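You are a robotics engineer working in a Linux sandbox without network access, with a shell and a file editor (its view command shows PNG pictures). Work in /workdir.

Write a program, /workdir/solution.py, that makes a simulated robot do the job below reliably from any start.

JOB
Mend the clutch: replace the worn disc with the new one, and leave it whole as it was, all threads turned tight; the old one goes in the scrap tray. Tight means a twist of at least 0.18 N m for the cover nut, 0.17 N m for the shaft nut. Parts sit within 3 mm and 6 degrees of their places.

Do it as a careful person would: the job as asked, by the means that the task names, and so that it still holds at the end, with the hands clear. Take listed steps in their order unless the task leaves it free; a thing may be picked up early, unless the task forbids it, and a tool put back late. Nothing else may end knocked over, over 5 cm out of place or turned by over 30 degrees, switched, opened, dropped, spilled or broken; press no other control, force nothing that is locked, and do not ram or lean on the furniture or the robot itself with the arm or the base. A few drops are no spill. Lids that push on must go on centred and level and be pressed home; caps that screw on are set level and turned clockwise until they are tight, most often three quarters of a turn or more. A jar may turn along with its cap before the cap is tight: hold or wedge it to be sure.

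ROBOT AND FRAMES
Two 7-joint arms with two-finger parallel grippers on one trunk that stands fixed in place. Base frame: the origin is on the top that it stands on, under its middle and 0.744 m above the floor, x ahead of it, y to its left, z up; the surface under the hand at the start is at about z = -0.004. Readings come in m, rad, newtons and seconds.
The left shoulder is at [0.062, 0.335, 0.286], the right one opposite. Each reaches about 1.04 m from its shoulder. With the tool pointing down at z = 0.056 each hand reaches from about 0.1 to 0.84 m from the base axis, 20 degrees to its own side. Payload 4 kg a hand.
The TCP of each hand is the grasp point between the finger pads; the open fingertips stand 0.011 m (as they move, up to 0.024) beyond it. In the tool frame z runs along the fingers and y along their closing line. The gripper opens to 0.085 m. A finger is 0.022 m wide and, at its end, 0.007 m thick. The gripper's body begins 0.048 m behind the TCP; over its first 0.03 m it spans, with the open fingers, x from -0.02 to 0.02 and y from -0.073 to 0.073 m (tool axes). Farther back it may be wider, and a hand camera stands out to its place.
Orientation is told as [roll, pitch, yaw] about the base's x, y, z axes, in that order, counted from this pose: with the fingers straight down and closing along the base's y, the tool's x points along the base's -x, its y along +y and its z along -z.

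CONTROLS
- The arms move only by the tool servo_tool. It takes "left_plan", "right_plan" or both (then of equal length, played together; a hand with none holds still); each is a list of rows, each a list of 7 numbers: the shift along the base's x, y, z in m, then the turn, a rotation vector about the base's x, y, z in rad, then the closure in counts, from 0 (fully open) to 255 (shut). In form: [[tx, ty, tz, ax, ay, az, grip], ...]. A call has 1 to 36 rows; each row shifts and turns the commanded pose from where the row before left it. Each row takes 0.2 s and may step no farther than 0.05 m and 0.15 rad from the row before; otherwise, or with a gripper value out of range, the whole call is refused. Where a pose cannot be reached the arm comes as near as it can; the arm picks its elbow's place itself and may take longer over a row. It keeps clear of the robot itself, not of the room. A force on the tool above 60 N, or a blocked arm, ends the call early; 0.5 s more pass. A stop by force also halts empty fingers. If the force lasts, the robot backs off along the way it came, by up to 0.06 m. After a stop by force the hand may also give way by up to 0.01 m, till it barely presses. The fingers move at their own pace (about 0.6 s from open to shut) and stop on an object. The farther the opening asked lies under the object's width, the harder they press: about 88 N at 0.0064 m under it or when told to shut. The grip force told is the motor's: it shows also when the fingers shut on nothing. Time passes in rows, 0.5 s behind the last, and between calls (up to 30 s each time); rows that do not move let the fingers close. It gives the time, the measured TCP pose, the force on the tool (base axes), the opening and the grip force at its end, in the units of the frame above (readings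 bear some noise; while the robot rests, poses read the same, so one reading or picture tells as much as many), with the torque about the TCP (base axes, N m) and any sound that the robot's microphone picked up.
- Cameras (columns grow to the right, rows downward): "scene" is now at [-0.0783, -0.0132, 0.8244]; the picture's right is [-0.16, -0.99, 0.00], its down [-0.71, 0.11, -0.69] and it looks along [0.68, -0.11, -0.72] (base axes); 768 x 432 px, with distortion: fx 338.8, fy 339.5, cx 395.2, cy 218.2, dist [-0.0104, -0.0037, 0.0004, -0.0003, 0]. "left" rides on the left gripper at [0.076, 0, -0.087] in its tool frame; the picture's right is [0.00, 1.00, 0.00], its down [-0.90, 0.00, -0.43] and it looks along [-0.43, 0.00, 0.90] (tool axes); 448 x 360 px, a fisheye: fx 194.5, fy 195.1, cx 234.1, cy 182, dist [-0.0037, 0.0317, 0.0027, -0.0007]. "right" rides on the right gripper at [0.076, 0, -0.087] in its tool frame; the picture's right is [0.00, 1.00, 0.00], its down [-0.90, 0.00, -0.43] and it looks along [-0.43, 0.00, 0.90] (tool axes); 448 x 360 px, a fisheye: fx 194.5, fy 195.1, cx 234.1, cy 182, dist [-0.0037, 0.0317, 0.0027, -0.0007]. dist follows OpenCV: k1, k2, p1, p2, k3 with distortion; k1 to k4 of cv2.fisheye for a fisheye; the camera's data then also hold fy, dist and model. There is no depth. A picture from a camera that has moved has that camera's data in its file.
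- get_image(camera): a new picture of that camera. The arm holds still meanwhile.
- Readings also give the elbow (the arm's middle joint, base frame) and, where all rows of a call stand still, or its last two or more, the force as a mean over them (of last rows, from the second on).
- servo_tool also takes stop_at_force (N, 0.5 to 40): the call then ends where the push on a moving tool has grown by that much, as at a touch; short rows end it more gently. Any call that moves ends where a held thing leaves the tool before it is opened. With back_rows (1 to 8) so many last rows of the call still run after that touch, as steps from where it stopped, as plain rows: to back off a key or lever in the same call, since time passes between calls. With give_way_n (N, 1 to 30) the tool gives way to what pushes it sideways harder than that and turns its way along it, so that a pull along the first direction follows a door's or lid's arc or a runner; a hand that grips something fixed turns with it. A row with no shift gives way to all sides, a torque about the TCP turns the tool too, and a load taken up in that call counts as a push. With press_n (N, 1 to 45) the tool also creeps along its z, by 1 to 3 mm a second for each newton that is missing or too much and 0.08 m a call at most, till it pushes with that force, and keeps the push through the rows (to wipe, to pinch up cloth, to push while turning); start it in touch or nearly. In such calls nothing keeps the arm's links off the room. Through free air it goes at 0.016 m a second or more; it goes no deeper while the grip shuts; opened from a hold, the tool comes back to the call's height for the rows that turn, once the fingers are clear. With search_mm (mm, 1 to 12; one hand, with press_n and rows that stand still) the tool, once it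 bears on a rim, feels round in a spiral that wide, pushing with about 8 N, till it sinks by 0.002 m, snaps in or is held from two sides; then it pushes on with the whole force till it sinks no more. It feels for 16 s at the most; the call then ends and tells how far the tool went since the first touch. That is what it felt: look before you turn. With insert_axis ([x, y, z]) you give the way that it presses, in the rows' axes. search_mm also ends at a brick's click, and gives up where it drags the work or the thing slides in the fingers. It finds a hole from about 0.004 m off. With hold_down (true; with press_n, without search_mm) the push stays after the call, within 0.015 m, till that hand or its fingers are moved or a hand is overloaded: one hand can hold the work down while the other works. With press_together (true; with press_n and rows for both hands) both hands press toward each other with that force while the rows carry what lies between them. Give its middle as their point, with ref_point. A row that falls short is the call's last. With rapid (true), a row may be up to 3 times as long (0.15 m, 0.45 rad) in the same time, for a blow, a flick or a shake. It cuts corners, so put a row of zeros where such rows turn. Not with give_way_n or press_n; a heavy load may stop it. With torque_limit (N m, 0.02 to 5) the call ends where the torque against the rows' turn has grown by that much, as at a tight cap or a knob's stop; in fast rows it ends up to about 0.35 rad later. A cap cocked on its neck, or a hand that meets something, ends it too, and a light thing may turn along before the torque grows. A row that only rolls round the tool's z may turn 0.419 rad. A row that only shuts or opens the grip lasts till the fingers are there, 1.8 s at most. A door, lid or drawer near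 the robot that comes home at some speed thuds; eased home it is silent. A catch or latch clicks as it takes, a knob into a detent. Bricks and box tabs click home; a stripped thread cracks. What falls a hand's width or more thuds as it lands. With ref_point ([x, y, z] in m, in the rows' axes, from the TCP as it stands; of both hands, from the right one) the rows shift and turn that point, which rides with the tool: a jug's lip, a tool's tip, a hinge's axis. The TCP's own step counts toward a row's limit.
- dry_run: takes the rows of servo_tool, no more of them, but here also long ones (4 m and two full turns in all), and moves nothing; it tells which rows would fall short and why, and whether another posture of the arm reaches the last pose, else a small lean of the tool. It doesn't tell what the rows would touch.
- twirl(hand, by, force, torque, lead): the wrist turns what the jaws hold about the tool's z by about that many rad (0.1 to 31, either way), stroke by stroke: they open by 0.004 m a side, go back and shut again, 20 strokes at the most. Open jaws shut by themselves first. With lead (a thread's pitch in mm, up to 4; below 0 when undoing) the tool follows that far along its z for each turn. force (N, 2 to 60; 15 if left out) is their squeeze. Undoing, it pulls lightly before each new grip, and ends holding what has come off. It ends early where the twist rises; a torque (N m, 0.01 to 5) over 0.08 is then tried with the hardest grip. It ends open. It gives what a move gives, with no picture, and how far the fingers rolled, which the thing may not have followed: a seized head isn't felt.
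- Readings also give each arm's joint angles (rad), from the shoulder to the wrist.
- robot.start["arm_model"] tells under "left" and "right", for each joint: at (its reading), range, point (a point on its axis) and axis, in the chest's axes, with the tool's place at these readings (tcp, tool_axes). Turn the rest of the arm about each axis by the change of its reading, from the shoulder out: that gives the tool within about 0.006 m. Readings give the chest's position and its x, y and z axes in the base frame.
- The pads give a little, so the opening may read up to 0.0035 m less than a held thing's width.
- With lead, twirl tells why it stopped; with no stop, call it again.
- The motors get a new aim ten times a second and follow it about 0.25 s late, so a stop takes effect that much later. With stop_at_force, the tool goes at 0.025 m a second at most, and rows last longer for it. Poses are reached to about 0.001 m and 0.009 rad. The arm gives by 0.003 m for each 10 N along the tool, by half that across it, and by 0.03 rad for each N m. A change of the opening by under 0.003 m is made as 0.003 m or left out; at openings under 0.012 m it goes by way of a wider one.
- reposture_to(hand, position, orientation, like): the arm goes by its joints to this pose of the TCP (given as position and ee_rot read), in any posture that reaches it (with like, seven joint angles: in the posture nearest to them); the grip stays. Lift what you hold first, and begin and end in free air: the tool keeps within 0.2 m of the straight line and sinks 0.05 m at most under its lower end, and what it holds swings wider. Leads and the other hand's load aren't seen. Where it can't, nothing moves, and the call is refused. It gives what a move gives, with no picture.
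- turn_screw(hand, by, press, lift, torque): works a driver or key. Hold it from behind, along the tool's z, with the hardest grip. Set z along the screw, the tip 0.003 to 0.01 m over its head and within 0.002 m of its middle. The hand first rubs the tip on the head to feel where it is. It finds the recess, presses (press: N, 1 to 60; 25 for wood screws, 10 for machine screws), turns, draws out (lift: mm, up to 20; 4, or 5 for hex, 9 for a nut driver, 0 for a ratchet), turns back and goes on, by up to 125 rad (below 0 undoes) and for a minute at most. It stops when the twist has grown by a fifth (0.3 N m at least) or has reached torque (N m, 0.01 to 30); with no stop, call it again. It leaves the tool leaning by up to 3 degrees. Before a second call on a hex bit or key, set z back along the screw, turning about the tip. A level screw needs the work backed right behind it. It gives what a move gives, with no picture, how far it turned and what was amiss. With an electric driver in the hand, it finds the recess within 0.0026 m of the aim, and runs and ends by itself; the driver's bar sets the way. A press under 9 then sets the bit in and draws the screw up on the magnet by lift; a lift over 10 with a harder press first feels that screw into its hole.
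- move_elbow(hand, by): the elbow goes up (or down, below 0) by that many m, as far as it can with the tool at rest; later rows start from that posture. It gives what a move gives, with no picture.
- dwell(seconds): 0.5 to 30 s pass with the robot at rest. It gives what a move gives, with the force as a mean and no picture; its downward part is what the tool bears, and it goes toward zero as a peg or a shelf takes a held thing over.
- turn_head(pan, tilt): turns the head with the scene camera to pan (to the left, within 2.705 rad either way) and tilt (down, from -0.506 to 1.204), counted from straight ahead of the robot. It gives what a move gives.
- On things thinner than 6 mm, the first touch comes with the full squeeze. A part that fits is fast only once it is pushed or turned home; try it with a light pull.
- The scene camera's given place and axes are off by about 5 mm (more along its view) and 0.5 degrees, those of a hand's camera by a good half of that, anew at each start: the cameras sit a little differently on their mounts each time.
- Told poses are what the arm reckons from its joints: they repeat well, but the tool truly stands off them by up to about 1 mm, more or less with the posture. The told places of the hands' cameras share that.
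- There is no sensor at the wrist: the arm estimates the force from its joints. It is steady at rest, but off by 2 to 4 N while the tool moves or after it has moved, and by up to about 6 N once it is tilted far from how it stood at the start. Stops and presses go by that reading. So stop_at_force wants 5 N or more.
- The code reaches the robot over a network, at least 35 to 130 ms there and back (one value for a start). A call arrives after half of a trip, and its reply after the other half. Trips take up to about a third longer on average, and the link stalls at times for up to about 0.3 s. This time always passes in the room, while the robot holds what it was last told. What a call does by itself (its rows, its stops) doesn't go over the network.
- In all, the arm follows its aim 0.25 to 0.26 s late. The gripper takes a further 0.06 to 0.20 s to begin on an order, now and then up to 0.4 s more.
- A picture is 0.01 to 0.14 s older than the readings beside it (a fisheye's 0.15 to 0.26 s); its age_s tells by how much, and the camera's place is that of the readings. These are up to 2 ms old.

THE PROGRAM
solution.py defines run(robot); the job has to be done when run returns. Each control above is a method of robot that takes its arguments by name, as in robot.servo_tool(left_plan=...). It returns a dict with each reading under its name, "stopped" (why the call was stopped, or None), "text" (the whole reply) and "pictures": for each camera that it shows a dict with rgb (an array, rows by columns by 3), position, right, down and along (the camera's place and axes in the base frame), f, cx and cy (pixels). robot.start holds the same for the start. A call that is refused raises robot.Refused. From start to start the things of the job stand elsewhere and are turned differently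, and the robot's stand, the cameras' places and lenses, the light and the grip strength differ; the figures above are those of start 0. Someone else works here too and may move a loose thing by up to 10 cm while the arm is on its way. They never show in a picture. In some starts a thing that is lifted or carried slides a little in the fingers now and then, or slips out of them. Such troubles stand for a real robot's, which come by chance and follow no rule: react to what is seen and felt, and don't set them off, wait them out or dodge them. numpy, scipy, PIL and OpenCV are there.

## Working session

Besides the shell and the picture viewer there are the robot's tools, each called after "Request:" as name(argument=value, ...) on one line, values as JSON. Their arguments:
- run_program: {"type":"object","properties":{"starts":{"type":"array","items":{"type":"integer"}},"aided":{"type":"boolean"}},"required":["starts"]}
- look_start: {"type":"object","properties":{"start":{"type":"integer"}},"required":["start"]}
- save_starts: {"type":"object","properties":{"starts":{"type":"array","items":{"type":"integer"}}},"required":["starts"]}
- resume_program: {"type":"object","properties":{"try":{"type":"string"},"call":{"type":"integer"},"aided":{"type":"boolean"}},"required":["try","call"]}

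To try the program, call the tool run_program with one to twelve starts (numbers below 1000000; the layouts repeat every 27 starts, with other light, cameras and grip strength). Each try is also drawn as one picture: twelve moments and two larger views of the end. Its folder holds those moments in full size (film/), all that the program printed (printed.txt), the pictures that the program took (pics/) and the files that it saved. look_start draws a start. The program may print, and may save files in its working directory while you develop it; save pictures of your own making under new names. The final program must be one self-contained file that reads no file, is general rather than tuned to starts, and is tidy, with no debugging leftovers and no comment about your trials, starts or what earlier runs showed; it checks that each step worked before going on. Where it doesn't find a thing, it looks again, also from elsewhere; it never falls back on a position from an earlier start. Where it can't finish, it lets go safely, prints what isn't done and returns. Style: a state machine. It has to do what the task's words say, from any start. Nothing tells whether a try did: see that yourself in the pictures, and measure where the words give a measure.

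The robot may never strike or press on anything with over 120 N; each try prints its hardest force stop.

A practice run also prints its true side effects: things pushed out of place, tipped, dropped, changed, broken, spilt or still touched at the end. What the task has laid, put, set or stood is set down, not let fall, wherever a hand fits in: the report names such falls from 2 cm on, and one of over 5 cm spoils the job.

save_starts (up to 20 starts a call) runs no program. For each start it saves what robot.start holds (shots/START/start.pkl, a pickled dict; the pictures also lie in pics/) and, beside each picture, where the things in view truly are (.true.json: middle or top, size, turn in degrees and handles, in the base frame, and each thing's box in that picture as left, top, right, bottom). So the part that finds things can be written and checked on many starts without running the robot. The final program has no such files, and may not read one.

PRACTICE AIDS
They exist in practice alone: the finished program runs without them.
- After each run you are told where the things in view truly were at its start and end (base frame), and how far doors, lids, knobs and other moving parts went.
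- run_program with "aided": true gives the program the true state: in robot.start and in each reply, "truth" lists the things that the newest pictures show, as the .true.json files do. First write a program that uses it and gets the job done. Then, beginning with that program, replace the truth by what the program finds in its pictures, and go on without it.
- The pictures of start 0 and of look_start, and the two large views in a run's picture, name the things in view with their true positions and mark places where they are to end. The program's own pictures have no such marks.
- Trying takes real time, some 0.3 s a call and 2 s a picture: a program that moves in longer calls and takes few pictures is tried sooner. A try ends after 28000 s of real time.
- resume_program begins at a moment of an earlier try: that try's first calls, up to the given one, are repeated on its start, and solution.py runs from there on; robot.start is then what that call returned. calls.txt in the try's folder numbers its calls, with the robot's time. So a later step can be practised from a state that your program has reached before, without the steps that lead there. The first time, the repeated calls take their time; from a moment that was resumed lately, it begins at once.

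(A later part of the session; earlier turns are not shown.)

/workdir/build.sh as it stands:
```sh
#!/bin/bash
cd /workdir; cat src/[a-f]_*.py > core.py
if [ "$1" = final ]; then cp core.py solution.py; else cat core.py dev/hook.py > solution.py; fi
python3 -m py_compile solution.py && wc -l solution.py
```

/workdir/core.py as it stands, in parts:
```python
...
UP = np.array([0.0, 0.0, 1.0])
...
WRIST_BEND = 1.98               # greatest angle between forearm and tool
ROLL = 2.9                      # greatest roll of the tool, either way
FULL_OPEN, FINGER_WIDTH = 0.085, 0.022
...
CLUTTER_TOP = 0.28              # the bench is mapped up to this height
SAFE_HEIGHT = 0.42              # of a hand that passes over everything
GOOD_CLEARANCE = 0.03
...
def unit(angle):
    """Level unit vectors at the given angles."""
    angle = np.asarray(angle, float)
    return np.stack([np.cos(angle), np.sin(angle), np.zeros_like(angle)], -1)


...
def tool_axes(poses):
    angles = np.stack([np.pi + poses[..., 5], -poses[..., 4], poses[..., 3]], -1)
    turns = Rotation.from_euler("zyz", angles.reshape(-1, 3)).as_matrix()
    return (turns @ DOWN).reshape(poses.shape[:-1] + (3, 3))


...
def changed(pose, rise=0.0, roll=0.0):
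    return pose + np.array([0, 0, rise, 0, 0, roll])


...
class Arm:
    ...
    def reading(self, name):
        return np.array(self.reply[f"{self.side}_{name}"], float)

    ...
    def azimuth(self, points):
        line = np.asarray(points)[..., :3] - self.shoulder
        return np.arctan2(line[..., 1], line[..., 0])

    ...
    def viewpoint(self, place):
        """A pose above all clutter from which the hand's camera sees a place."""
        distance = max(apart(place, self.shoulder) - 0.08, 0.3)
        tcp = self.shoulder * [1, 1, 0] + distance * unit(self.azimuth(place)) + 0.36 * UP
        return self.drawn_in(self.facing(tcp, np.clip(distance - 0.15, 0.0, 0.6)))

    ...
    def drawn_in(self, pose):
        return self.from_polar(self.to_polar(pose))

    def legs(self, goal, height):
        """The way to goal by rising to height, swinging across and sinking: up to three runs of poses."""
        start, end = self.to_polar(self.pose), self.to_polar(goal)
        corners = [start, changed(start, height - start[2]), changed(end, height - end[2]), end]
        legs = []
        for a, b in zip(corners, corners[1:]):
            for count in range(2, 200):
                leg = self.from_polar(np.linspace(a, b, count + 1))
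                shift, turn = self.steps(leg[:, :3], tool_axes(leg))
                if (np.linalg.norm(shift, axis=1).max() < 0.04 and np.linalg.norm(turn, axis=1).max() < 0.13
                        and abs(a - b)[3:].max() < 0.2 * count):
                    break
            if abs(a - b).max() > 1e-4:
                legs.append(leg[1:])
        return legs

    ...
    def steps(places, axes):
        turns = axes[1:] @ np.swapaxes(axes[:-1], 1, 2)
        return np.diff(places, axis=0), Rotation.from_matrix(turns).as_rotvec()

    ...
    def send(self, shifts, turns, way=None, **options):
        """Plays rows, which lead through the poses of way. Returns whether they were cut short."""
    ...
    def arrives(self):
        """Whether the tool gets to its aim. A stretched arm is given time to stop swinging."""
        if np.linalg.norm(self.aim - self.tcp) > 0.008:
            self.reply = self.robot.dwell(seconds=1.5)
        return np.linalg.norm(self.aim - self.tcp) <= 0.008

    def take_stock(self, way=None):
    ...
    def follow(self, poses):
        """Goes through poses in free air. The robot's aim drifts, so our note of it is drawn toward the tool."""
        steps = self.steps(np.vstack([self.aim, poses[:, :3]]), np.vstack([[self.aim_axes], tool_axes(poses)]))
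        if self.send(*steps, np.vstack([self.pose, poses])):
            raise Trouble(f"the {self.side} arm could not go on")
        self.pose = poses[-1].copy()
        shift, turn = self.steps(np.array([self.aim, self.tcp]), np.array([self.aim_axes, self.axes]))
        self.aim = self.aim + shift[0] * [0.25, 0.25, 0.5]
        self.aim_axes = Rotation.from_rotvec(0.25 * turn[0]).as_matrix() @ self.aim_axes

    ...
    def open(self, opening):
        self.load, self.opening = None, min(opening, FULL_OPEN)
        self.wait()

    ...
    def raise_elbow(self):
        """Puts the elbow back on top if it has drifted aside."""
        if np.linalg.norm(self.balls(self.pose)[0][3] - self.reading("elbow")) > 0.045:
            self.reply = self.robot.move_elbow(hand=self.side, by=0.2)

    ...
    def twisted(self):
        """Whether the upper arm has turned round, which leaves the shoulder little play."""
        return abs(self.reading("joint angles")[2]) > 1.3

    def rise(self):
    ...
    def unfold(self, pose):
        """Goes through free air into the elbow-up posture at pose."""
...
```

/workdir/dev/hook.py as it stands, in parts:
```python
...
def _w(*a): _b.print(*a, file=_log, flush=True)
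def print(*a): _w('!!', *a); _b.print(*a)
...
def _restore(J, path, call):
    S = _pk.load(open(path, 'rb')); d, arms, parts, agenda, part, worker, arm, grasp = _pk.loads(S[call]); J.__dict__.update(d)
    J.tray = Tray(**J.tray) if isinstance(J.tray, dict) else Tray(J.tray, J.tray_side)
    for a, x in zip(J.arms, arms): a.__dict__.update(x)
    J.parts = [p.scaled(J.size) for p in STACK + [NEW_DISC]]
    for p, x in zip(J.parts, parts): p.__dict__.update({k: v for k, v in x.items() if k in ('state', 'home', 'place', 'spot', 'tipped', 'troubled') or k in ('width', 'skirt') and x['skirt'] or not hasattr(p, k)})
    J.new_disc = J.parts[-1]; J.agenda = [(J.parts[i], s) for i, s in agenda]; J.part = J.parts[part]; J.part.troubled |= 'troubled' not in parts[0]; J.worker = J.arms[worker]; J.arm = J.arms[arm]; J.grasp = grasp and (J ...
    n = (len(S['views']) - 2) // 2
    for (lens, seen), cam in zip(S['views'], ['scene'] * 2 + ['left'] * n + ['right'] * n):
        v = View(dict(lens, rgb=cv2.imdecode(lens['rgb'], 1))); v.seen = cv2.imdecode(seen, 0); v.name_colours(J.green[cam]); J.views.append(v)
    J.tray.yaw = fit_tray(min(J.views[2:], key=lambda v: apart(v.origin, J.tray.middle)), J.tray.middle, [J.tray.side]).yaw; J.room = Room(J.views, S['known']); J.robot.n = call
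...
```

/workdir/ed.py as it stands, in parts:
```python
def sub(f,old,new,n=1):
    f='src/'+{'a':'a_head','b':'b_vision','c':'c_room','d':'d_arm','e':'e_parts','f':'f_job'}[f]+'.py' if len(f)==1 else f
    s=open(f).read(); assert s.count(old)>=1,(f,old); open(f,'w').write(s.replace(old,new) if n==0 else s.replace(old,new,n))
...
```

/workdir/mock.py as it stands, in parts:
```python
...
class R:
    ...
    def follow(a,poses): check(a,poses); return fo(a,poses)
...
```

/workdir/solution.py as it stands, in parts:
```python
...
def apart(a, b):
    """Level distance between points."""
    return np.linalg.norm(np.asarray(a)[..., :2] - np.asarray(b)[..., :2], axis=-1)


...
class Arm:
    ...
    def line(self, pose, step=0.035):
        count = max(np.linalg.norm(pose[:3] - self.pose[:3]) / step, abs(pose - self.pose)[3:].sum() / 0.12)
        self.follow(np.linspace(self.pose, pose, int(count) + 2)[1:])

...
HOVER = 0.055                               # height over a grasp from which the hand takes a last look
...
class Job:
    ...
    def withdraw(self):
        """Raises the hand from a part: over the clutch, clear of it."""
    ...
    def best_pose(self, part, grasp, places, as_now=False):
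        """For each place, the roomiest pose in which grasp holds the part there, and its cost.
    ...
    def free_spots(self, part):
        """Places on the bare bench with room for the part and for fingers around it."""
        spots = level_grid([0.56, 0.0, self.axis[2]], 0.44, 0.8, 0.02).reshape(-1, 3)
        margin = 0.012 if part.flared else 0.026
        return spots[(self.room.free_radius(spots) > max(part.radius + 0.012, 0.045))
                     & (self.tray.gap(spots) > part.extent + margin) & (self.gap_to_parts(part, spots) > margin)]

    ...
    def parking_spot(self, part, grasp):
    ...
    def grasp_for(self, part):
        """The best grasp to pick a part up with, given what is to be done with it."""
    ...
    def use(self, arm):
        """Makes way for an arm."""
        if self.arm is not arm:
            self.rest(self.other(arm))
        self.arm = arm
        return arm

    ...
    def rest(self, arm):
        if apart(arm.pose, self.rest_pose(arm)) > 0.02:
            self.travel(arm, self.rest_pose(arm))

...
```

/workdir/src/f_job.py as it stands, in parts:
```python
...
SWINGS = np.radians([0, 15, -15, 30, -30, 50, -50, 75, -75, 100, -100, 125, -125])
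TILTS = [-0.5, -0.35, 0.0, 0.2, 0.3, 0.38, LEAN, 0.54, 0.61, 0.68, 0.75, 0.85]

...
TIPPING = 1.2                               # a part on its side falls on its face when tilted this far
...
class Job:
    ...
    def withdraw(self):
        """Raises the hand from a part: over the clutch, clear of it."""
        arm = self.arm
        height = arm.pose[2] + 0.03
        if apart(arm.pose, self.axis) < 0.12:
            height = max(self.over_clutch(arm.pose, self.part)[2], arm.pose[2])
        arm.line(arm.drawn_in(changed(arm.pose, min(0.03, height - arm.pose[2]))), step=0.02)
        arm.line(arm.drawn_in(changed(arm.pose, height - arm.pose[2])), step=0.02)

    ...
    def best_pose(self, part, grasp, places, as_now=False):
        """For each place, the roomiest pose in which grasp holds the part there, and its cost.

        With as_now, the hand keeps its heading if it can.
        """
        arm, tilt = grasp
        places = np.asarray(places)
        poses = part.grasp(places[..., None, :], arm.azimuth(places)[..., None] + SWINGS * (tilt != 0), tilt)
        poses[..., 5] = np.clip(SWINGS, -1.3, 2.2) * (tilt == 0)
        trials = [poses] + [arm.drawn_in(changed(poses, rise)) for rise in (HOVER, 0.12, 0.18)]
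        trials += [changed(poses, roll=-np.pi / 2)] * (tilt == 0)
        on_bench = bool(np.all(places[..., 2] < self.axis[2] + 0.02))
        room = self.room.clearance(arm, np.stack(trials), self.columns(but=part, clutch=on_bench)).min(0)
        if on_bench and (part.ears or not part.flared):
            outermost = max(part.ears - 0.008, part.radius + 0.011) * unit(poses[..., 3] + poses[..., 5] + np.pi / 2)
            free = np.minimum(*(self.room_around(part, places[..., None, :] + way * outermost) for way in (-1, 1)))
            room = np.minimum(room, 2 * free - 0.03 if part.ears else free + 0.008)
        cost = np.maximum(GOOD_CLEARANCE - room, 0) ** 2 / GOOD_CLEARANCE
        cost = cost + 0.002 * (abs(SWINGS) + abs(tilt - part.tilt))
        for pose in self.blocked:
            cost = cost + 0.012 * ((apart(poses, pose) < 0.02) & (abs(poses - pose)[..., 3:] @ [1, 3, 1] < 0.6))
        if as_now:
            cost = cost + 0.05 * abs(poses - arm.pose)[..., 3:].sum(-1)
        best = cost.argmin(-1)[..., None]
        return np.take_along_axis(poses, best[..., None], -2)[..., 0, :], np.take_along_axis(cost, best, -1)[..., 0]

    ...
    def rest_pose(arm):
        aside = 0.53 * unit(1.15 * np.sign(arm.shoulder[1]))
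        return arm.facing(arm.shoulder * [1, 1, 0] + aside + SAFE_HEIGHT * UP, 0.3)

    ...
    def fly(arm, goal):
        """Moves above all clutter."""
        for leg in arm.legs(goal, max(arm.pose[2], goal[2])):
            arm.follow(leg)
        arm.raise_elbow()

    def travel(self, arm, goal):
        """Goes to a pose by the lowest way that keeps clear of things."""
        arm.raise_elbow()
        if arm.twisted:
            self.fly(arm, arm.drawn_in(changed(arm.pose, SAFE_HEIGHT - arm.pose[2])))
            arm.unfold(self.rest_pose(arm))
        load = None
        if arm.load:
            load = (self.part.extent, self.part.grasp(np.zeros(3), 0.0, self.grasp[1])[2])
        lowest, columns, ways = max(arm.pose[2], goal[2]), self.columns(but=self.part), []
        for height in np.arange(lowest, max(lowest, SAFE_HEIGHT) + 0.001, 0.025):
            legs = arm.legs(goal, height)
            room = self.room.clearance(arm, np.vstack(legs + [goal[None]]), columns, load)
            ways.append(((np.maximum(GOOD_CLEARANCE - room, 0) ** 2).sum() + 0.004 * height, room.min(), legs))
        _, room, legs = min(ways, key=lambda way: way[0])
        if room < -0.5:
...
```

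```bash
cd /workdir && python3 - <<'E'
exec(open('ed.py').read())
sub('d','''"""The way to goal by rising to height, swinging across and sinking: up to three runs of poses."""''',
'''"""The way to goal by rising to height, swinging across and sinking, in runs of poses.

        A great change of tilt comes in short runs, as the elbow strays in it.
        """''')
sub('d','''                legs.append(leg[1:])
''','''                legs += np.array_split(leg[1:], 4 if abs(a - b)[4] > 0.9 else 1)
''')
sub('d','''        if np.linalg.norm(self.aim - self.tcp) > 0.008:
            self.reply = self.robot.dwell(seconds=1.5)
        return np.linalg.norm(self.aim - self.tcp) <= 0.008
''','''        if np.linalg.norm(self.aim - self.tcp) > 0.008:
            self.reply = self.robot.dwell(seconds=1.5)
        return np.linalg.norm(self.aim - self.tcp) <= 0.008 and abs(self.aim_axes - self.axes).max() < 0.25
''')
sub('d','''        steps = self.steps(np.vstack([self.aim, poses[:, :3]]), np.vstack([[self.aim_axes], tool_axes(poses)]))
        if self.send(*steps, np.vstack([self.pose, poses])):
''','''        steps = self.steps(np.vstack([self.aim, poses[:, :3]]), np.vstack([[self.aim_axes], tool_axes(poses)]))
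        rows = (np.linalg.norm(steps, axis=-1).T / LONGEST_ROW).max(1).astype(int) + 1
        if self.send(*np.repeat(steps / rows[:, None], rows, axis=1), np.vstack([self.pose, poses])):
''')
sub('a','''ROLL = 2.9                      #''','''LONGEST_ROW = (0.049, 0.149)    # its shift and its turn
ROLL = 2.9                      #''')
sub('d','''        """Whether the upper arm has turned round, which leaves the shoulder little play."""
        return abs(self.reading("joint angles")[2]) > 1.3
''','''        """Whether the upper arm or the forearm has turned round, which leaves the joints little play."""
        joints = abs(self.reading("joint angles"))
        return joints[2] > 1.3 or joints[4] > 2.1
''')
sub('d','''distance * unit(self.azimuth(place)) + 0.36 * UP''','''distance * unit(self.azimuth(place)) + LOOKOUT * UP''')
sub('a','''SAFE_HEIGHT = 0.42  ''','''LOOKOUT = 0.36                  # height of a hand that looks for something
SAFE_HEIGHT = 0.42  ''')
sub('f','''        for leg in arm.legs(goal, max(arm.pose[2], goal[2])):
            arm.follow(leg)
        arm.raise_elbow()

    def travel(self, arm, goal):
        """Goes to a pose by the lowest way that keeps clear of things."""
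        arm.raise_elbow()
        if arm.twisted:
            self.fly(arm, arm.drawn_in(changed(arm.pose, SAFE_HEIGHT - arm.pose[2])))
            arm.unfold(self.rest_pose(arm))
        load = None
''','''        for leg in arm.legs(goal, max(arm.pose[2], goal[2])):
            arm.follow(leg)
            arm.raise_elbow()

    def travel(self, arm, goal):
        """Goes to a pose; by way of its rest, if the arm has wound itself up."""
        arm.raise_elbow()
        if not arm.twisted:
            self.cross(arm, goal)
        if arm.twisted:
            if arm.pose[2] < LOOKOUT - 0.01:
                self.fly(arm, arm.drawn_in(changed(arm.pose, SAFE_HEIGHT - arm.pose[2])))
            arm.unfold(self.rest_pose(arm))
            self.cross(arm, goal)

    def cross(self, arm, goal):
        """Goes to a pose by the lowest way that keeps clear of things."""
        load = None
''')
sub('f','''        height = arm.pose[2] + 0.03
''','''        height = arm.pose[2] + 0.03 * (arm.pose[2] < CLUTTER_TOP)
''')
sub('f','''        cost = cost + 0.002 * (abs(SWINGS) + abs(tilt - part.tilt))
''','''        cost = cost + 0.002 * (abs(SWINGS) + abs(tilt - part.tilt)) + 0.05 * WINDING * (tilt == TIPPING)
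''')
sub('f','''TILTS = [-0.5,''','''WINDING = (SWINGS != 0) & (abs(SWINGS) < 1.2)       # those at which a steep tilt winds the wrist up
TILTS = [-0.5,''')
E
sed -n 6,14p src/f_job.py; ./build.sh; cat rs.sh; cat dev/one.py; T=spring python3 mock.py 0 3 7 21 2>&1 | tail -12 | cut -c1-200;  T="cover nut" python3 mock.py 4 11 25 2>&1 | tail -12 | cut -c1-200; F=1 python3 mock.py 0 21 | cut -c1-200
```

```text
SECOND_TOUR = [(0.22, 0.62), (0.55, 0.68), (0.85, 0.30), (0.85, 0.0), (0.60, 0.25), (0.30, 0.33)]
# Where a lost thing is looked for, counted from where it last was.
SEARCH = [(0, -0.07), (0, 0.07), (-0.12, 0), (0.12, 0), (0, -0.25), (0, 0.25), (-0.3, 0.15), (-0.3, -0.15)]
# The headings, counted from the line from the shoulder, and the tilts that are tried for a grasp.
SWINGS = np.radians([0, 15, -15, 30, -30, 50, -50, 75, -75, 100, -100, 125, -125])
WINDING = (SWINGS != 0) & (abs(SWINGS) < 1.2)       # those at which a steep tilt winds the wrist up
TILTS = [-0.5, -0.35, 0.0, 0.2, 0.3, 0.38, LEAN, 0.54, 0.61, 0.68, 0.75, 0.85]

MEETING = np.array([0.45, 0.0, 0.46])       # where one hand gives a part to the other
1742 solution.py
#!/bin/bash
# rs.sh RUN_start PATTERN [extra file] [python lines]: build a resuming solution; prints the call
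cd /workdir; ./build.sh >/dev/null; n=$(grep -m1 -E "^== $2" runs/$1/log.txt | sed 's/.*call //')
echo "_RESUME = ('/workdir/runs/$1/states.pkl', $n)" >> solution.py; [ -n "$3" ] && cat $3 >> solution.py; echo -e "$4" >> solution.py; python3 -m py_compile solution.py; echo "resume $1 at $n"

def _MAIN(J):
    J.agenda = J.agenda[:globals().get('_N', 1)]; J.run()
0 right cpu 7 min 28 {} ['worn disR0.5@0.71,-0.15', 'worn disL0.4@0.77,0.14', 'springR0.0@0.74,-0.16', 'springR1.2@0.89,-0.44']
3 right cpu 9 min 21 {} ['worn disR0.5@0.78,-0.08', 'new discL0.4@0.78,0.09', 'springR0.0@0.60,-0.60', 'springR1.2@0.89,-0.42']
7 left cpu 3 min 39 {} ['worn disL0.5@0.20,-0.01', 'springL0.0@0.20,-0.26', 'springL1.2@0.20,-0.25']
21 left cpu 9 min 50 {} ['worn disL0.5@0.16,-0.07', 'springL0.0@0.18,0.56', 'springL1.2@0.22,0.21']
4 right cpu 11 min 20 {} ['worn disR0.5@0.85,-0.05', 'cover nuR1.2@0.93,-0.52', 'cover nuR0.0@0.76,-0.42']
11 right cpu 16 min 26 {} ['worn disR0.5@0.80,0.01', 'new discL0.5@0.79,-0.12', 'cover nuR1.2@0.91,-0.42', 'cover nuR0.0@0.76,-0.40']
25 right cpu 5 min 31 {} ['worn disR0.5@0.17,0.07', 'cover nuR1.2@0.22,-0.13', 'cover nuR1.2@0.22,-0.13']
0 right cpu 15 min 28 {} ['worn disR0.5@0.71,-0.15', 'worn disL0.4@0.77,0.14', 'cover nuL0.0@0.76,0.28', 'cover nuL0.3@0.72,-0.12']
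21 left cpu 8 min 42 {} ['worn disL0.5@0.16,-0.07', 'cover nuR0.0@0.20,0.12']
```

```bash
cd /workdir && grep -c reposture runs/035_*/calls.txt | tr '\n' ' '; sed -i "s/'tipped', 'troubled')/'tipped', 'troubled', 'last_seen')/" dev/hook.py; bash rs.sh 037_start139 'stand_up cover nut t=605' dev/one.py
```

```text
runs/035_start139/calls.txt:2 runs/035_start141/calls.txt:2 runs/035_start143/calls.txt:2 runs/035_start144/calls.txt:2 runs/035_start146/calls.txt:2 runs/035_start149/calls.txt:2 runs/035_start152/calls.txt:2 runs/035_start153/calls.txt:2 runs/035_start154/calls.txt:2 runs/035_start155/calls.txt:2 runs/035_start156/calls.txt:2 runs/035_start158/calls.txt:2 resume 037_start139 at 354
```

Request:
resume_program(try="037_start139", call=354, aided=true)

```text
start 139: the program ran to its end; ended at 688 s after 48 calls; force stops 0; side effects: none; picture: runs/038_start139/film.png
truly, at the start (base frame, m): clutch cover middle [0.674, -0.267, 0.068], turned 91.0 degrees; belt pulley middle [0.674, -0.267, 0.112], turned 91.0 degrees; cover nut middle [0.676, -0.343, 0.063], turned -169.0 degrees; cover nut middle [0.672, -0.192, 0.061], turned 91.0 degrees; shaft nut middle [0.674, -0.267, 0.128], turned 91.0 degrees; scrap tray top [0.857, -0.044, 0.004], turned 126.0 degrees; leaflet middle [0.463, -0.343, 0.133], turned 91.0 degrees; tension nut middle [0.292, -0.292, 0.015], turned -89.0 degrees; tension nut middle [0.291, -0.235, 0.015], turned -89.0 degrees; tension nut middle [0.294, -0.35, 0.015], turned -89.0 degrees; leaflet middle [0.523, 0.099, 0.133], turned -89.0 degrees; beehive spring middle [0.235, -0.294, 0.016], turned -89.0 degrees; beehive spring middle [0.233, -0.236, 0.016], turned -89.0 degrees; beehive spring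 middle [0.236, -0.351, 0.016], turned -89.0 degrees; spring board middle [0.235, -0.294, 0.004], turned -89.0 degrees; seat bush middle [0.178, -0.295, 0.012], turned -89.0 degrees
truly, at the end (base frame, m): new disc middle [0.77, 0.163, 0.01], turned -176.0 degrees; clutch cover middle [0.674, -0.267, 0.068], turned 91.0 degrees; spacer collar middle [0.82, -0.3, 0.005], turned 87.0 degrees; belt pulley middle [0.841, -0.22, 0.008], turned 94.0 degrees; cover nut middle [0.676, -0.343, 0.063], turned -169.0 degrees; cover nut middle [0.701, -0.559, 0.009], turned 159.0 degrees; shaft nut middle [0.641, -0.52, 0.007], turned -98.0 degrees; scrap tray top [0.857, -0.044, 0.004], turned 126.0 degrees; leaflet middle [0.427, -0.784, 0.133], turned -89.0 degrees; leaflet middle [0.339, 1.014, 0.133], turned -89.0 degrees; trims board middle [0.208, -0.86, 0.019], turned -89.0 degrees; leaflet middle [0.384, 0.575, 0.133], turned 91.0 degrees; waistband patch middle [0.256, -0.651, 0.018], turned -89.0 degrees; pocket sample middle [0.161, -0.653, 0.018], turned -89.0 degrees
The new disc is in, the nuts are tight and the worn disc lies in the scrap tray.
```

```bash
cd /workdir && python3 t46.py 038 2>/dev/null | head -1; grep -n "_MAIN" -B3 -A6 dev/hook.py | cut -c1-160; ./build.sh; cat > dev/exp6.py <<'E'

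def _MAIN(J):
    st = J.survey
    while st.__name__ != 'choose': st = st()
    rng = np.random.default_rng(1); part = J.part = J.parts[3]; part.state = 'found'
    for i in range(14):
        try:
            spots = J.free_spots(part); spots = spots[apart(spots, J.axis) < .4]; part.place = spots[rng.integers(len(spots))]; part.tipped = True
            J.agenda = [(part, 'fitted')]; arm, tilt = g = J.grasp_for(part); J.use(arm).open(.026)
            J.travel(arm, arm.drawn_in(changed(J.best_pose(part, g, part.place)[0], HOVER)))
            g = (arm, 0.0 if tilt else TIPPING); spot = J.parking_spot(part, g); pose, c = J.best_pose(part, g, spot)
            J.travel(arm, arm.drawn_in(changed(pose, HOVER))); arm.line(changed(pose, .01), step=.012)
            _w('TIP', arm.side, pose.round(2), 'swing %.2f cost %.3f' % (pose[3] - arm.azimuth(spot), c), arm.reading('joint angles').round(1))
            J.blocked = (J.blocked + [pose])[-3:]; J.withdraw(); part.place = spot; part.tipped = False
            b, J.blocked = J.blocked, []; arm, tilt = g = J.grasp_for(part); J.use(arm)
            J.travel(arm, arm.drawn_in(changed(J.best_pose(part, g, part.place)[0], HOVER))); J.blocked = b
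        except (Trouble, J.robot.Refused) as e:
            print(i, e); _w('!!', e); J.withdraw()
    for arm in J.arms: J.rest(arm)
E
cat dev/exp6.py >> solution.py; python3 -m py_compile solution.py
```

```text
038_start139 drop 393 park cover nut [ 0.04  0.14  0.48 -1.51  0.03 -0.07  0.1   0.75] | under 376 park cover nut [ 0.    0.02  0.56 -3.13 -0.53  0.04 -0.55  1.2 ]
93-def run(robot):
94-    r = _Robot(robot); _J[0] = J = Job(r)
95-    if '_RESUME' in globals(): _restore(J, *_RESUME); J.survey = J.choose
96:    try: _MAIN(J) if '_MAIN' in globals() else J.run()
97-    except Exception: _w(_tb.format_exc()); raise
98-    finally: _pk.dump((dict(robot.start, pictures=None), _rec), open('rec.pkl', 'wb')); _pk.dump(_states, open('states.pkl', 'wb'))
1742 solution.py
```

Request:
run_program(starts=[146,152,156,106], aided=true)

```text
start 146: the program ran to its end; ended at 363 s after 227 calls; force stops 0; side effects: none; picture: runs/039_start146/film.png
truly, at the start (base frame, m): clutch cover middle [0.682, -0.25, 0.063], turned 88.0 degrees; belt pulley middle [0.682, -0.25, 0.106], turned 88.0 degrees; cover nut middle [0.679, -0.324, 0.057], turned -110.0 degrees; cover nut middle [0.684, -0.175, 0.056], turned 88.0 degrees; shaft nut middle [0.682, -0.25, 0.122], turned 88.0 degrees; leaflet middle [0.479, -0.336, 0.12], turned 85.0 degrees; tension nut middle [0.297, -0.251, 0.011], turned -92.0 degrees; tension nut middle [0.295, -0.307, 0.011], turned -92.0 degrees; tension nut middle [0.299, -0.195, 0.011], turned -92.0 degrees; beehive spring middle [0.241, -0.249, 0.013], turned -92.0 degrees; beehive spring middle [0.239, -0.305, 0.013], turned -92.0 degrees; beehive spring middle [0.243, -0.193, 0.013], turned -92.0 degrees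; spring board middle [0.241, -0.249, 0.0], turned -92.0 degrees; leaflet middle [0.553, 0.125, 0.12], turned -92.0 degrees; seat bush middle [0.185, -0.247, 0.009], turned -92.0 degrees; seat bush middle [0.184, -0.303, 0.009], turned -92.0 degrees
truly, at the end (base frame, m): new disc middle [0.886, 0.226, 0.005], turned 40.0 degrees; clutch cover middle [0.682, -0.25, 0.063], turned 88.0 degrees; belt pulley middle [0.682, -0.249, 0.106], turned 88.0 degrees; cover nut middle [0.679, -0.324, 0.057], turned -110.0 degrees; cover nut middle [0.684, -0.175, 0.056], turned 88.0 degrees; shaft nut middle [0.682, -0.25, 0.122], turned 88.0 degrees; scrap tray top [0.809, 0.015, -0.001], turned 100.0 degrees; leaflet middle [0.403, -0.75, 0.12], turned -92.0 degrees; trims board middle [0.18, -0.813, 0.014], turned -92.0 degrees; leaflet middle [0.425, 1.05, 0.12], turned -92.0 degrees; leaflet middle [0.443, 0.609, 0.12], turned 88.0 degrees
0 the right arm could not go on

start 152: the program crashed; ended at 132 s after 85 calls; force stops 0; side effects: clutch knob is still touched; picture: runs/039_start152/film.png
truly, at the start (base frame, m): clutch cover middle [0.703, -0.29, 0.058], turned 96.0 degrees; belt pulley middle [0.703, -0.29, 0.1], turned 96.0 degrees; cover nut middle [0.71, -0.363, 0.052], turned -132.0 degrees; cover nut middle [0.696, -0.216, 0.051], turned 96.0 degrees; shaft nut middle [0.703, -0.29, 0.116], turned 96.0 degrees; leaflet middle [0.526, 0.065, 0.114], turned -84.0 degrees; leaflet middle [0.521, -0.381, 0.114], turned 94.0 degrees; tension nut middle [0.327, -0.342, 0.007], turned -84.0 degrees; tension nut middle [0.333, -0.402, 0.007], turned -84.0 degrees; tension nut middle [0.321, -0.282, 0.007], turned -84.0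 degrees; felt washer middle [0.282, 0.105, 0.009], turned -84.0 degrees; felt washer middle [0.276, 0.165, 0.009], turned -84.0 degrees; beehive spring middle [0.267, -0.348, 0.007], turned -84.0 degrees; beehive spring middle [0.273, -0.408, 0.007], turned -84.0 degrees; beehive spring middle [0.261, -0.288, 0.007], turned -84.0 degrees; spring board middle [0.267, -0.348, -0.005], turned -84.0 degrees
truly, at the end (base frame, m): new disc middle [0.735, 0.154, 0.0], turned -81.0 degrees; clutch cover middle [0.703, -0.29, 0.058], turned 96.0 degrees; belt pulley middle [0.704, -0.29, 0.1], turned 96.0 degrees; cover nut middle [0.71, -0.363, 0.052], turned -132.0 degrees; cover nut middle [0.696, -0.216, 0.051], turned 96.0 degrees; shaft nut middle [0.703, -0.29, 0.116], turned 96.0 degrees; scrap tray top [0.745, -0.051, -0.005], turned -105.0 degrees; leaflet middle [0.521, -0.381, 0.114], turned 94.0 degrees; scrap tray middle [0.745, -0.051, 0.002], turned -105.0 degrees; leaflet middle [0.275, 0.964, 0.114], turned -84.0 degrees; tension nut middle [0.327, -0.342, 0.007], turned -84.0 degrees; tension nut middle [0.321, -0.282, 0.007], turned -84.0 degrees; leaflet middle [0.526, 0.065, 0.114], turned -84.0 degrees; tension nut middle [0.333, -0.402, 0.007], turned -84.0 degrees
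0 the right arm could not go on
Traceback (most recent call last):
  File "solution.py", line 1752, in _MAIN
    J.travel(arm, arm.drawn_in(changed(J.best_pose(part, g, part.place)[0], HOVER)))
    ~~~~~~~~^^^^^^^^^^^^^^^^^^^^^^^^^^^^^^^^^^^^^^^^^^^^^^^^^^^^^^^^^^^^^^^^^^^^^^^^
  File "solution.py", line 1618, in travel
    self.cross(arm, goal)
    ~~~~~~~~~~^^^^^^^^^^^
  File "solution.py", line 1639, in cross
    arm.follow(leg)
    ~~~~~~~~~~^^^^^
  File "solution.py", line 580, in follow
    raise Trouble(f"the {self.side} arm could not go on")
<run_path>.Trouble: the right arm could not go on

During handling of the above exception, another exception occurred:

Traceback (most recent call last):
  File "solution.py", line 1740, in run
    try: _MAIN(J) if '_MAIN' in globals() else J.run()
         ~~~~~^^^
  File "solution.py", line 1760, in _MAIN
    print(i, e); _w('!!', e); J.withdraw()
                              ~~~~~~~~~~^^
  File "solution.py", line 1245, in withdraw
    arm.line(arm.drawn_in(changed(arm.pose, min(0.03, height - arm.pose[2]))), step=0.02)
    ~~~~~~~~^^^^^^^^^^^^^^^^^^^^^^^^^^^^^^^^^^^^^^^^^^^^^^^^^^^^^^^^^^^^^^^^^^^^^^^^^^^^^
  File "solution.py", line 588, in line
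    self.follow(np.linspace(self.pose, pose, int(count) + 2)[1:])
    ~~~~~~~~~~~^^^^^^^^^^^^^^^^^^^^^^^^^^^^^^^^^^^^^^^^^^^^^^^^^^
  File "solution.py", line 580, in follow
    raise Trouble(f"the {self.side} arm could not go on")
<run_path>.Trouble: the right arm could not go on

start 156: the program ran to its end; ended at 509 s after 287 calls; force stops 0; side effects: none; picture: runs/039_start156/film.png
truly, at the start (base frame, m): new disc middle [0.194, 0.151, 0.009], turned 49.0 degrees; clutch cover middle [0.313, 0.399, 0.067], turned -94.0 degrees; belt pulley middle [0.313, 0.399, 0.11], turned -94.0 degrees; cover nut middle [0.318, 0.473, 0.06], turned -94.0 degrees; cover nut middle [0.308, 0.324, 0.06], turned -94.0 degrees; shaft nut middle [0.313, 0.399, 0.126], turned -94.0 degrees; scrap tray top [0.162, -0.076, 0.003], turned -31.0 degrees; leaflet middle [0.428, 0.02, 0.135], turned 86.0 degrees; leaflet middle [0.531, 0.454, 0.135], turned -94.0 degrees; scrap tray middle [0.162, -0.076, 0.01], turned -31.0 degrees; felt washer middle [0.665, -0.066, 0.017], turned 86.0 degrees; eyelet bar middle [0.655, 0.134, 0.008], turned 86.0 degrees; felt washer middle [0.662, -0.122, 0.017], turned 86.0 degrees; felt washer middle [0.658, -0.178, 0.017], turned 86.0 degrees
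truly, at the end (base frame, m): new disc middle [0.194, 0.151, 0.009], turned 49.0 degrees; clutch cover middle [0.313, 0.399, 0.067], turned -94.0 degrees; belt pulley middle [0.313, 0.399, 0.11], turned -94.0 degrees; cover nut middle [0.318, 0.473, 0.06], turned -94.0 degrees; cover nut middle [0.308, 0.324, 0.06], turned -94.0 degrees; shaft nut middle [0.313, 0.399, 0.126], turned -94.0 degrees; scrap tray top [0.162, -0.076, 0.003], turned -31.0 degrees; overlock cone middle [0.143, 0.842, 0.046], turned -94.0 degrees; overlock cone middle [0.149, 0.931, 0.046], turned -94.0 degrees; leaflet middle [0.524, -0.909, 0.135], turned 86.0 degrees
0 the left arm could not go on

start 106: the program ran to its end; ended at 750 s after 368 calls; force stops 0; side effects: none; picture: runs/039_start106/film.png
truly, at the start (base frame, m): new disc middle [0.197, -0.173, 0.011], turned -34.0 degrees; clutch cover middle [0.262, 0.259, 0.072], turned -84.0 degrees; belt pulley middle [0.262, 0.259, 0.117], turned -84.0 degrees; cover nut middle [0.255, 0.338, 0.065], turned -84.0 degrees; cover nut middle [0.27, 0.181, 0.065], turned -84.0 degrees; shaft nut middle [0.262, 0.259, 0.137], turned 83.0 degrees; scrap tray top [0.175, 0.076, 0.004], turned -161.0 degrees; leaflet middle [0.44, -0.095, 0.136], turned 96.0 degrees; leaflet middle [0.468, 0.35, 0.136], turned -84.0 degrees; scrap tray middle [0.175, 0.076, 0.011], turned -161.0 degrees; eyelet bar middle [0.645, 0.057, 0.01], turned 96.0 degrees; square mast middle [0.215, 0.737, 0.115], turned -84.0 degrees; leaflet middle [0.472, 0.793, 0.136], turned 96.0 degrees; felt washer middle [0.683, -0.134, 0.019], turned 96.0 degrees
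truly, at the end (base frame, m): new disc middle [0.198, -0.176, 0.011], turned -34.0 degrees; clutch cover middle [0.262, 0.259, 0.072], turned -84.0 degrees; belt pulley middle [0.262, 0.259, 0.117], turned -84.0 degrees; cover nut middle [0.255, 0.338, 0.065], turned -84.0 degrees; cover nut middle [0.27, 0.181, 0.065], turned -84.0 degrees; shaft nut middle [0.262, 0.259, 0.137], turned 83.0 degrees; scrap tray top [0.175, 0.076, 0.004], turned -161.0 degrees; square mast middle [0.215, 0.737, 0.115], turned -84.0 degrees; leaflet middle [0.472, 0.793, 0.136], turned 96.0 degrees; mast block middle [0.215, 0.737, 0.014], turned -84.0 degrees; overlock cone middle [0.101, 0.766, 0.046], turned -84.0 degrees; overlock cone middle [0.11, 0.676, 0.046], turned -84.0 degrees
```

```bash
cd /workdir; grep -m1 -B4 "^!!" runs/039_start152/log.txt | sed "s/{'.*//" | cut -c1-170; for s in 146 156 106; do f=runs/039_start$s/log.txt; echo $s tips $(grep -c ^TIP $f) unfolds $(grep -c reposture $f) blocked $(grep -c "blocked\|leant" $f) $(grep -o "hardest press[^,]*" $f | tail -1); grep ^TIP $f | cut -c1-120 | sed -n '1,14p' | awk 'NR%2'; done; python3 t46.py 039 2>/dev/null | cut -c1-170
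```

```text
  .. route (0.002, 'right', 0.47, None)
  size 0.926 [703.3 -288.6 -10.0] [-0.4 1.0 -1.1 0.9 -7.1 1.0] ['[696.1 -214.8]', '[710.4 -362.3]']
#82 r > [703.7 -288.5 134.8] F-1,1,-0 Tz0.26 w29.6 g37 T[696 -216 41] y96 t0
#83 r z74.8 > [704.7 -288.9 135.0] F-1,1,-1 Tz0.15 w29.6 g37 stopped in row 2: the arm was blocked 
!! 0 the right arm could not go on
146 tips 13 unfolds 2 blocked 0
TIP right [ 0.64 -0.48  0.02 -0.25  0.   -0.26] swing 0.00 cost 0.001 [-0.3  1.  -0.   1.2  0.   0.9 -0.3]
TIP right [ 0.7  -0.08  0.02  0.38  0.    0.26] swing 0.00 cost 0.002 [ 0.4  1.2 -0.   0.7  0.   1.2  0.3]
TIP right [ 0.64 -0.48  0.02 -0.25  0.   -0.26] swing 0.00 cost 0.001 [-0.4  1.  -0.3  1.2  0.3  1.  -0.4]
TIP right [ 0.7  -0.08  0.02  0.38  0.    0.26] swing 0.00 cost 0.002 [ 0.4  1.2  0.1  0.7 -0.1  1.2  0.3]
TIP right [ 0.64 -0.48  0.02 -0.25  0.   -0.26] swing 0.00 cost 0.001 [-0.1  1.   0.2  1.3 -0.2  0.9 -0.1]
TIP right [ 0.7  -0.08  0.02  0.38  0.    0.26] swing 0.00 cost 0.002 [ 0.4  1.2  0.   0.7 -0.   1.2  0.3]
TIP right [ 0.64 -0.48  0.02 -0.25  0.   -0.26] swing 0.00 cost 0.001 [-0.1  1.   0.2  1.2 -0.2  0.9 -0.1]
156 tips 13 unfolds 3 blocked 0
TIP left [ 0.19  0.67  0.02 -0.58  1.2  -0.  ] swing -1.75 cost 0.006 [-1.8  1.2 -0.1  1.6 -0.7  1.4  2.8]
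TIP left [0.12 0.58 0.02 1.34 0.   0.  ] swing 0.00 cost 0.000 [-1.2  0.5  0.2  2.5 -0.5  0.2  0.5]
TIP left [0.2  0.66 0.02 1.17 0.   0.  ] swing 0.00 cost 0.000 [-1.1  0.6  0.1  2.1 -0.2  0.4  0.2]
TIP left [0.18 0.56 0.02 1.09 0.   0.  ] swing 0.00 cost 0.000 [-1.1  0.5  0.   2.5 -0.   0.2  0. ]
TIP left [0.2  0.66 0.02 1.17 0.   0.  ] swing 0.00 cost 0.000 [-1.   0.6  0.2  2.2 -0.3  0.4  0.3]
TIP left [ 0.17  0.57  0.02 -0.66  1.2  -0.  ] swing -1.75 cost 0.006 [-2.1  1.2 -0.3  1.8 -0.4  1.2  2.8]
TIP left [0.2  0.66 0.02 1.17 0.   0.  ] swing 0.00 cost 0.000 [-1.1  0.6  0.1  2.1 -0.1  0.4  0.1]
106 tips 14 unfolds 2 blocked 0
TIP left [ 0.24 -0.25  0.02 -1.28  1.2   0.  ] swing 0.00 cost 0.002 [ 1.3  1.2  0.   2.2  0.  -1.4 -0. ]
TIP right [ 0.14 -0.08  0.03  1.27  0.    0.26] swing 0.00 cost 0.001 [ 1.2  0.5 -0.1  2.4  0.2  0.2  0.1]
TIP left [0.2  0.56 0.03 1.02 0.   0.  ] swing 0.00 cost 0.000 [-0.9  0.5  0.2  2.4 -0.4  0.2  0.4]
TIP left [ 0.14 -0.08  0.03 -1.39  0.    0.  ] swing 0.00 cost 0.000 [ 1.3  0.7 -0.2  1.9  0.2  0.5 -0.2]
TIP left [0.2  0.56 0.03 1.02 0.   0.  ] swing 0.00 cost 0.000 [-1.1  0.5 -0.1  2.4  0.2  0.2 -0.2]
TIP left [ 0.14 -0.08  0.03 -1.39  0.    0.  ] swing 0.00 cost 0.000 [ 1.3  0.7 -0.1  1.9  0.2  0.5 -0.1]
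TIP left [0.22 0.56 0.03 0.96 0.   0.  ] swing 0.00 cost 0.000 [-0.8  0.5  0.2  2.4 -0.5  0.3  0.5]
039_start106 drop 331 measure  [ 0.06  0.18  0.5  -0.55  0.41  0.76  0.56  0.34] | under 324 measure  [ 0.    0.05  1.59 -3.14 -1.    0.03 -1.6   1.2 ]
039_start146 drop 136 measure  [ 0.02  0.09  1.02 -0.    0.85  0.48  1.09  0.  ] | under 126 measure  [ 0.01  0.04  0.56  3.14 -0.53 -0.02 -0.55  1.2 ]
039_start152 drop 73 measure  [ 0.02  0.08  1.4  -0.    0.98 -0.51  1.47  0.  ] | under 59 measure  [ 0.    0.    0.52  0.01  0.5  -0.04  0.53  0.47]
039_start156 drop 225 measure  [ 0.05  0.18  0.48 -0.    0.46 -2.26 -0.73  0.01] | under 222 measure  [ 0.    0.03  0.76  2.12 -0.36 -0.96 -0.65  0.85]
cols: drop dev bend q5model under q5 q6 tilt
under -1 -0.1 39 drop [0.   0.01 0.05] |q5| [0.04 1.81] q6 [-1.6  -1.19]
under 0 0.1 5 drop [0. 0. 0.] |q5| [0.34 0.52] q6 [0.02 0.07]
under 0.1 0.2 17 drop [0.   0.01 0.02] |q5| [0.5  1.32] q6 [0.13 0.21]
under 0.2 0.3 21 drop [0.   0.01 0.01] |q5| [0.16 0.58] q6 [0.2  0.27]
under 0.3 0.4 50 drop [0.   0.01 0.02] |q5| [0.22 2.09] q6 [-0.69  0.41]
under 0.4 0.6 90 drop [0.   0.01 0.06] |q5| [0.19 2.26] q6 [-0.73  0.53]
under 0.6 1.1 387 drop [0.   0.01 0.02] |q5| [0.13 3.05] q6 [-1.68  1.2 ]
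```

```bash
cd /workdir && ./build.sh; sed -i 's/spots = spots\[apart(spots, J.axis) < .4\]/spots = spots[(apart(spots, J.axis) < .4) \& (apart(spots, J.worker.shoulder) < .7) \& (spots[:, 0] > .55)]/; s/^    for i in range(14):/    J.withdraw()\n&/' dev/exp6.py; cat dev/exp6.py >> solution.py; python3 -m py_compile solution.py
```

```text
1742 solution.py
```

Request:
run_program(starts=[152,139], aided=true)

```text
start 152: the program ran to its end; ended at 570 s after 318 calls; force stops 0; side effects: none; picture: runs/040_start152/film.png
truly, at the start (base frame, m): clutch cover middle [0.703, -0.29, 0.058], turned 96.0 degrees; belt pulley middle [0.703, -0.29, 0.1], turned 96.0 degrees; cover nut middle [0.71, -0.363, 0.052], turned -132.0 degrees; cover nut middle [0.696, -0.216, 0.051], turned 96.0 degrees; shaft nut middle [0.703, -0.29, 0.116], turned 96.0 degrees; leaflet middle [0.526, 0.065, 0.114], turned -84.0 degrees; leaflet middle [0.521, -0.381, 0.114], turned 94.0 degrees; tension nut middle [0.327, -0.342, 0.007], turned -84.0 degrees; tension nut middle [0.333, -0.402, 0.007], turned -84.0 degrees; tension nut middle [0.321, -0.282, 0.007], turned -84.0 degrees; felt washer middle [0.282, 0.105, 0.009], turned -84.0 degrees; felt washer middle [0.276, 0.165, 0.009], turned -84.0 degrees; beehive spring middle [0.267, -0.348, 0.007], turned -84.0 degrees; beehive spring middle [0.273, -0.408, 0.007], turned -84.0 degrees; beehive spring middle [0.261, -0.288, 0.007], turned -84.0 degrees; spring board middle [0.267, -0.348, -0.005], turned -84.0 degrees
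truly, at the end (base frame, m): clutch cover middle [0.703, -0.29, 0.058], turned 96.0 degrees; belt pulley middle [0.703, -0.289, 0.1], turned 90.0 degrees; cover nut middle [0.71, -0.363, 0.052], turned -132.0 degrees; cover nut middle [0.696, -0.216, 0.051], turned 96.0 degrees; shaft nut middle [0.703, -0.29, 0.116], turned 96.0 degrees; scrap tray top [0.745, -0.051, -0.005], turned -105.0 degrees; leaflet middle [0.275, 0.964, 0.114], turned -84.0 degrees; leaflet middle [0.494, -0.823, 0.114], turned -84.0 degrees; pocket sample middle [0.216, -0.714, 0.01], turned -84.0 degrees; waistband patch middle [0.318, -0.704, 0.01], turned -84.0 degrees; trims board middle [0.281, -0.915, 0.011], turned -84.0 degrees
6 the right arm could not go on
10 the right arm could not go on

start 139: the program ran to its end; ended at 513 s after 301 calls; force stops 0; side effects: none; picture: runs/040_start139/film.png
truly, at the start (base frame, m): clutch cover middle [0.674, -0.267, 0.068], turned 91.0 degrees; belt pulley middle [0.674, -0.267, 0.112], turned 91.0 degrees; cover nut middle [0.676, -0.343, 0.063], turned -169.0 degrees; cover nut middle [0.672, -0.192, 0.061], turned 91.0 degrees; shaft nut middle [0.674, -0.267, 0.128], turned 91.0 degrees; scrap tray top [0.857, -0.044, 0.004], turned 126.0 degrees; leaflet middle [0.463, -0.343, 0.133], turned 91.0 degrees; tension nut middle [0.292, -0.292, 0.015], turned -89.0 degrees; tension nut middle [0.291, -0.235, 0.015], turned -89.0 degrees; tension nut middle [0.294, -0.35, 0.015], turned -89.0 degrees; leaflet middle [0.523, 0.099, 0.133], turned -89.0 degrees; beehive spring middle [0.235, -0.294, 0.016], turned -89.0 degrees; beehive spring middle [0.233, -0.236, 0.016], turned -89.0 degrees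; beehive spring middle [0.236, -0.351, 0.016], turned -89.0 degrees; spring board middle [0.235, -0.294, 0.004], turned -89.0 degrees; seat bush middle [0.178, -0.295, 0.012], turned -89.0 degrees
truly, at the end (base frame, m): new disc middle [0.77, 0.163, 0.01], turned -176.0 degrees; clutch cover middle [0.674, -0.267, 0.068], turned 91.0 degrees; belt pulley middle [0.674, -0.267, 0.112], turned 91.0 degrees; cover nut middle [0.676, -0.343, 0.063], turned -169.0 degrees; cover nut middle [0.672, -0.192, 0.061], turned 91.0 degrees; shaft nut middle [0.674, -0.267, 0.128], turned 91.0 degrees; scrap tray top [0.857, -0.044, 0.004], turned 126.0 degrees; leaflet middle [0.427, -0.784, 0.133], turned -89.0 degrees; leaflet middle [0.339, 1.014, 0.133], turned -89.0 degrees; trims board middle [0.208, -0.86, 0.019], turned -89.0 degrees; leaflet middle [0.384, 0.575, 0.133], turned 91.0 degrees; waistband patch middle [0.256, -0.651, 0.018], turned -89.0 degrees
```

```bash
cd /workdir && grep -B5 "^!!" runs/040_start152/log.txt | sed "s/{'.*//; s/T\[.*t[0-9]* //" | cut -c1-170; for s in 152 139; do f=runs/040_start$s/log.txt; echo $s tips $(grep -c ^TIP $f) unfolds $(grep -c reposture $f) blocked $(grep -c "blocked\|leant" $f) $(grep -o "hardest press[^,]*" $f | tail -1); grep ^TIP $f | sed 's/.*swing//' | cut -c1-17 | tr '\n' ';'; echo; done; python3 t46.py 040 2>/dev/null | head -2| cut -c1-170
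```

```text
#183 r z354.0 > [907.0 -513.9 419.9] F-1,-0,-2 Tz0.21 w25.5 g0
#184 r reposture_to> [278.3 -818.4 420.8] F-0,0,0 Tz0.15 w25.5 g0
#185 r [628.5 305.2 0.0] r0.68 > [906.8 -515.3 420.8] F-2,-2,-1 Tz0.40 w25.5 g0
#186 r move_elbow> [906.7 -513.6 421.0] F-1,-1,-2 Tz0.25 w25.5 g0
#187 r [0.0 0.5 -355.3] > [907.1 -512.7 64.1] F-1,-1,-0 Tz0.22 w25.5 g0
!! 6 the right arm could not go on
!! the right arm could not go on
--
#260 r [77.8 66.2 0.3] > [858.8 -534.1 271.2] F-0,-1,0 Tz0.27 w25.5 g0
#261 r [57.1 81.9 -0.3] r0.02 > [914.8 -453.8 269.4] F-0,-0,-2 Tz0.32 w25.5 g0
#262 r [29.8 92.9 0.6] r0.05 > [945.3 -360.0 270.6] F-2,-2,-0 Tz0.41 w25.5 g0
#263 r z-205.1 > [944.8 -359.0 64.8] F-1,-1,-1 Tz0.22 w25.5 g0
#264 r z-44.6 > [946.6 -362.7 23.0] F-2,-0,-0 Tz0.22 w25.5 g0
!! 10 the right arm could not go on
!! the right arm could not go on
152 tips 12 unfolds 4 blocked 0
 0.00 cost 0.021 ; 0.00 cost 0.031 ; 0.00 cost 0.010 ; 0.00 cost 0.064 ; 0.00 cost 0.029 ; 0.00 cost 0.031 ; -0.26 cost 0.080; 0.00 cost 0.035 ; 0.00 cost 0.039 ; 0.00 cost 0.054 ; -0.26 cost 0.076; 0.00 cost 0.021 ;
139 tips 14 unfolds 2 blocked 0
 0.00 cost 0.000 ; 0.00 cost 0.009 ; 0.00 cost 0.023 ; 0.00 cost 0.031 ; -1.31 cost 0.037; -1.31 cost 0.035; 0.00 cost 0.012 ; 0.00 cost 0.024 ; 0.00 cost 0.027 ; 0.00 cost 0.000 ; 0.00 cost 0.012 ; 0.00 cost 0.004 ; 0.00 cost 0.016 ; 0.00 cost 0.023 ;
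040_start139 drop 230 measure  [ 0.08  0.2   0.83 -1.27  0.22 -0.1   0.43  0.85] | under 252 measure  [ 0.    0.02  0.67 -3.13 -0.62  0.03 -0.67  1.2 ]
040_start152 drop 211 measure  [ 0.11  0.22  0.62 -2.47 -0.45  0.1  -0.3   1.2 ] | under 248 measure  [ 0.    0.    0.75  3.14 -0.68  0.02 -0.74  1.2 ]
```

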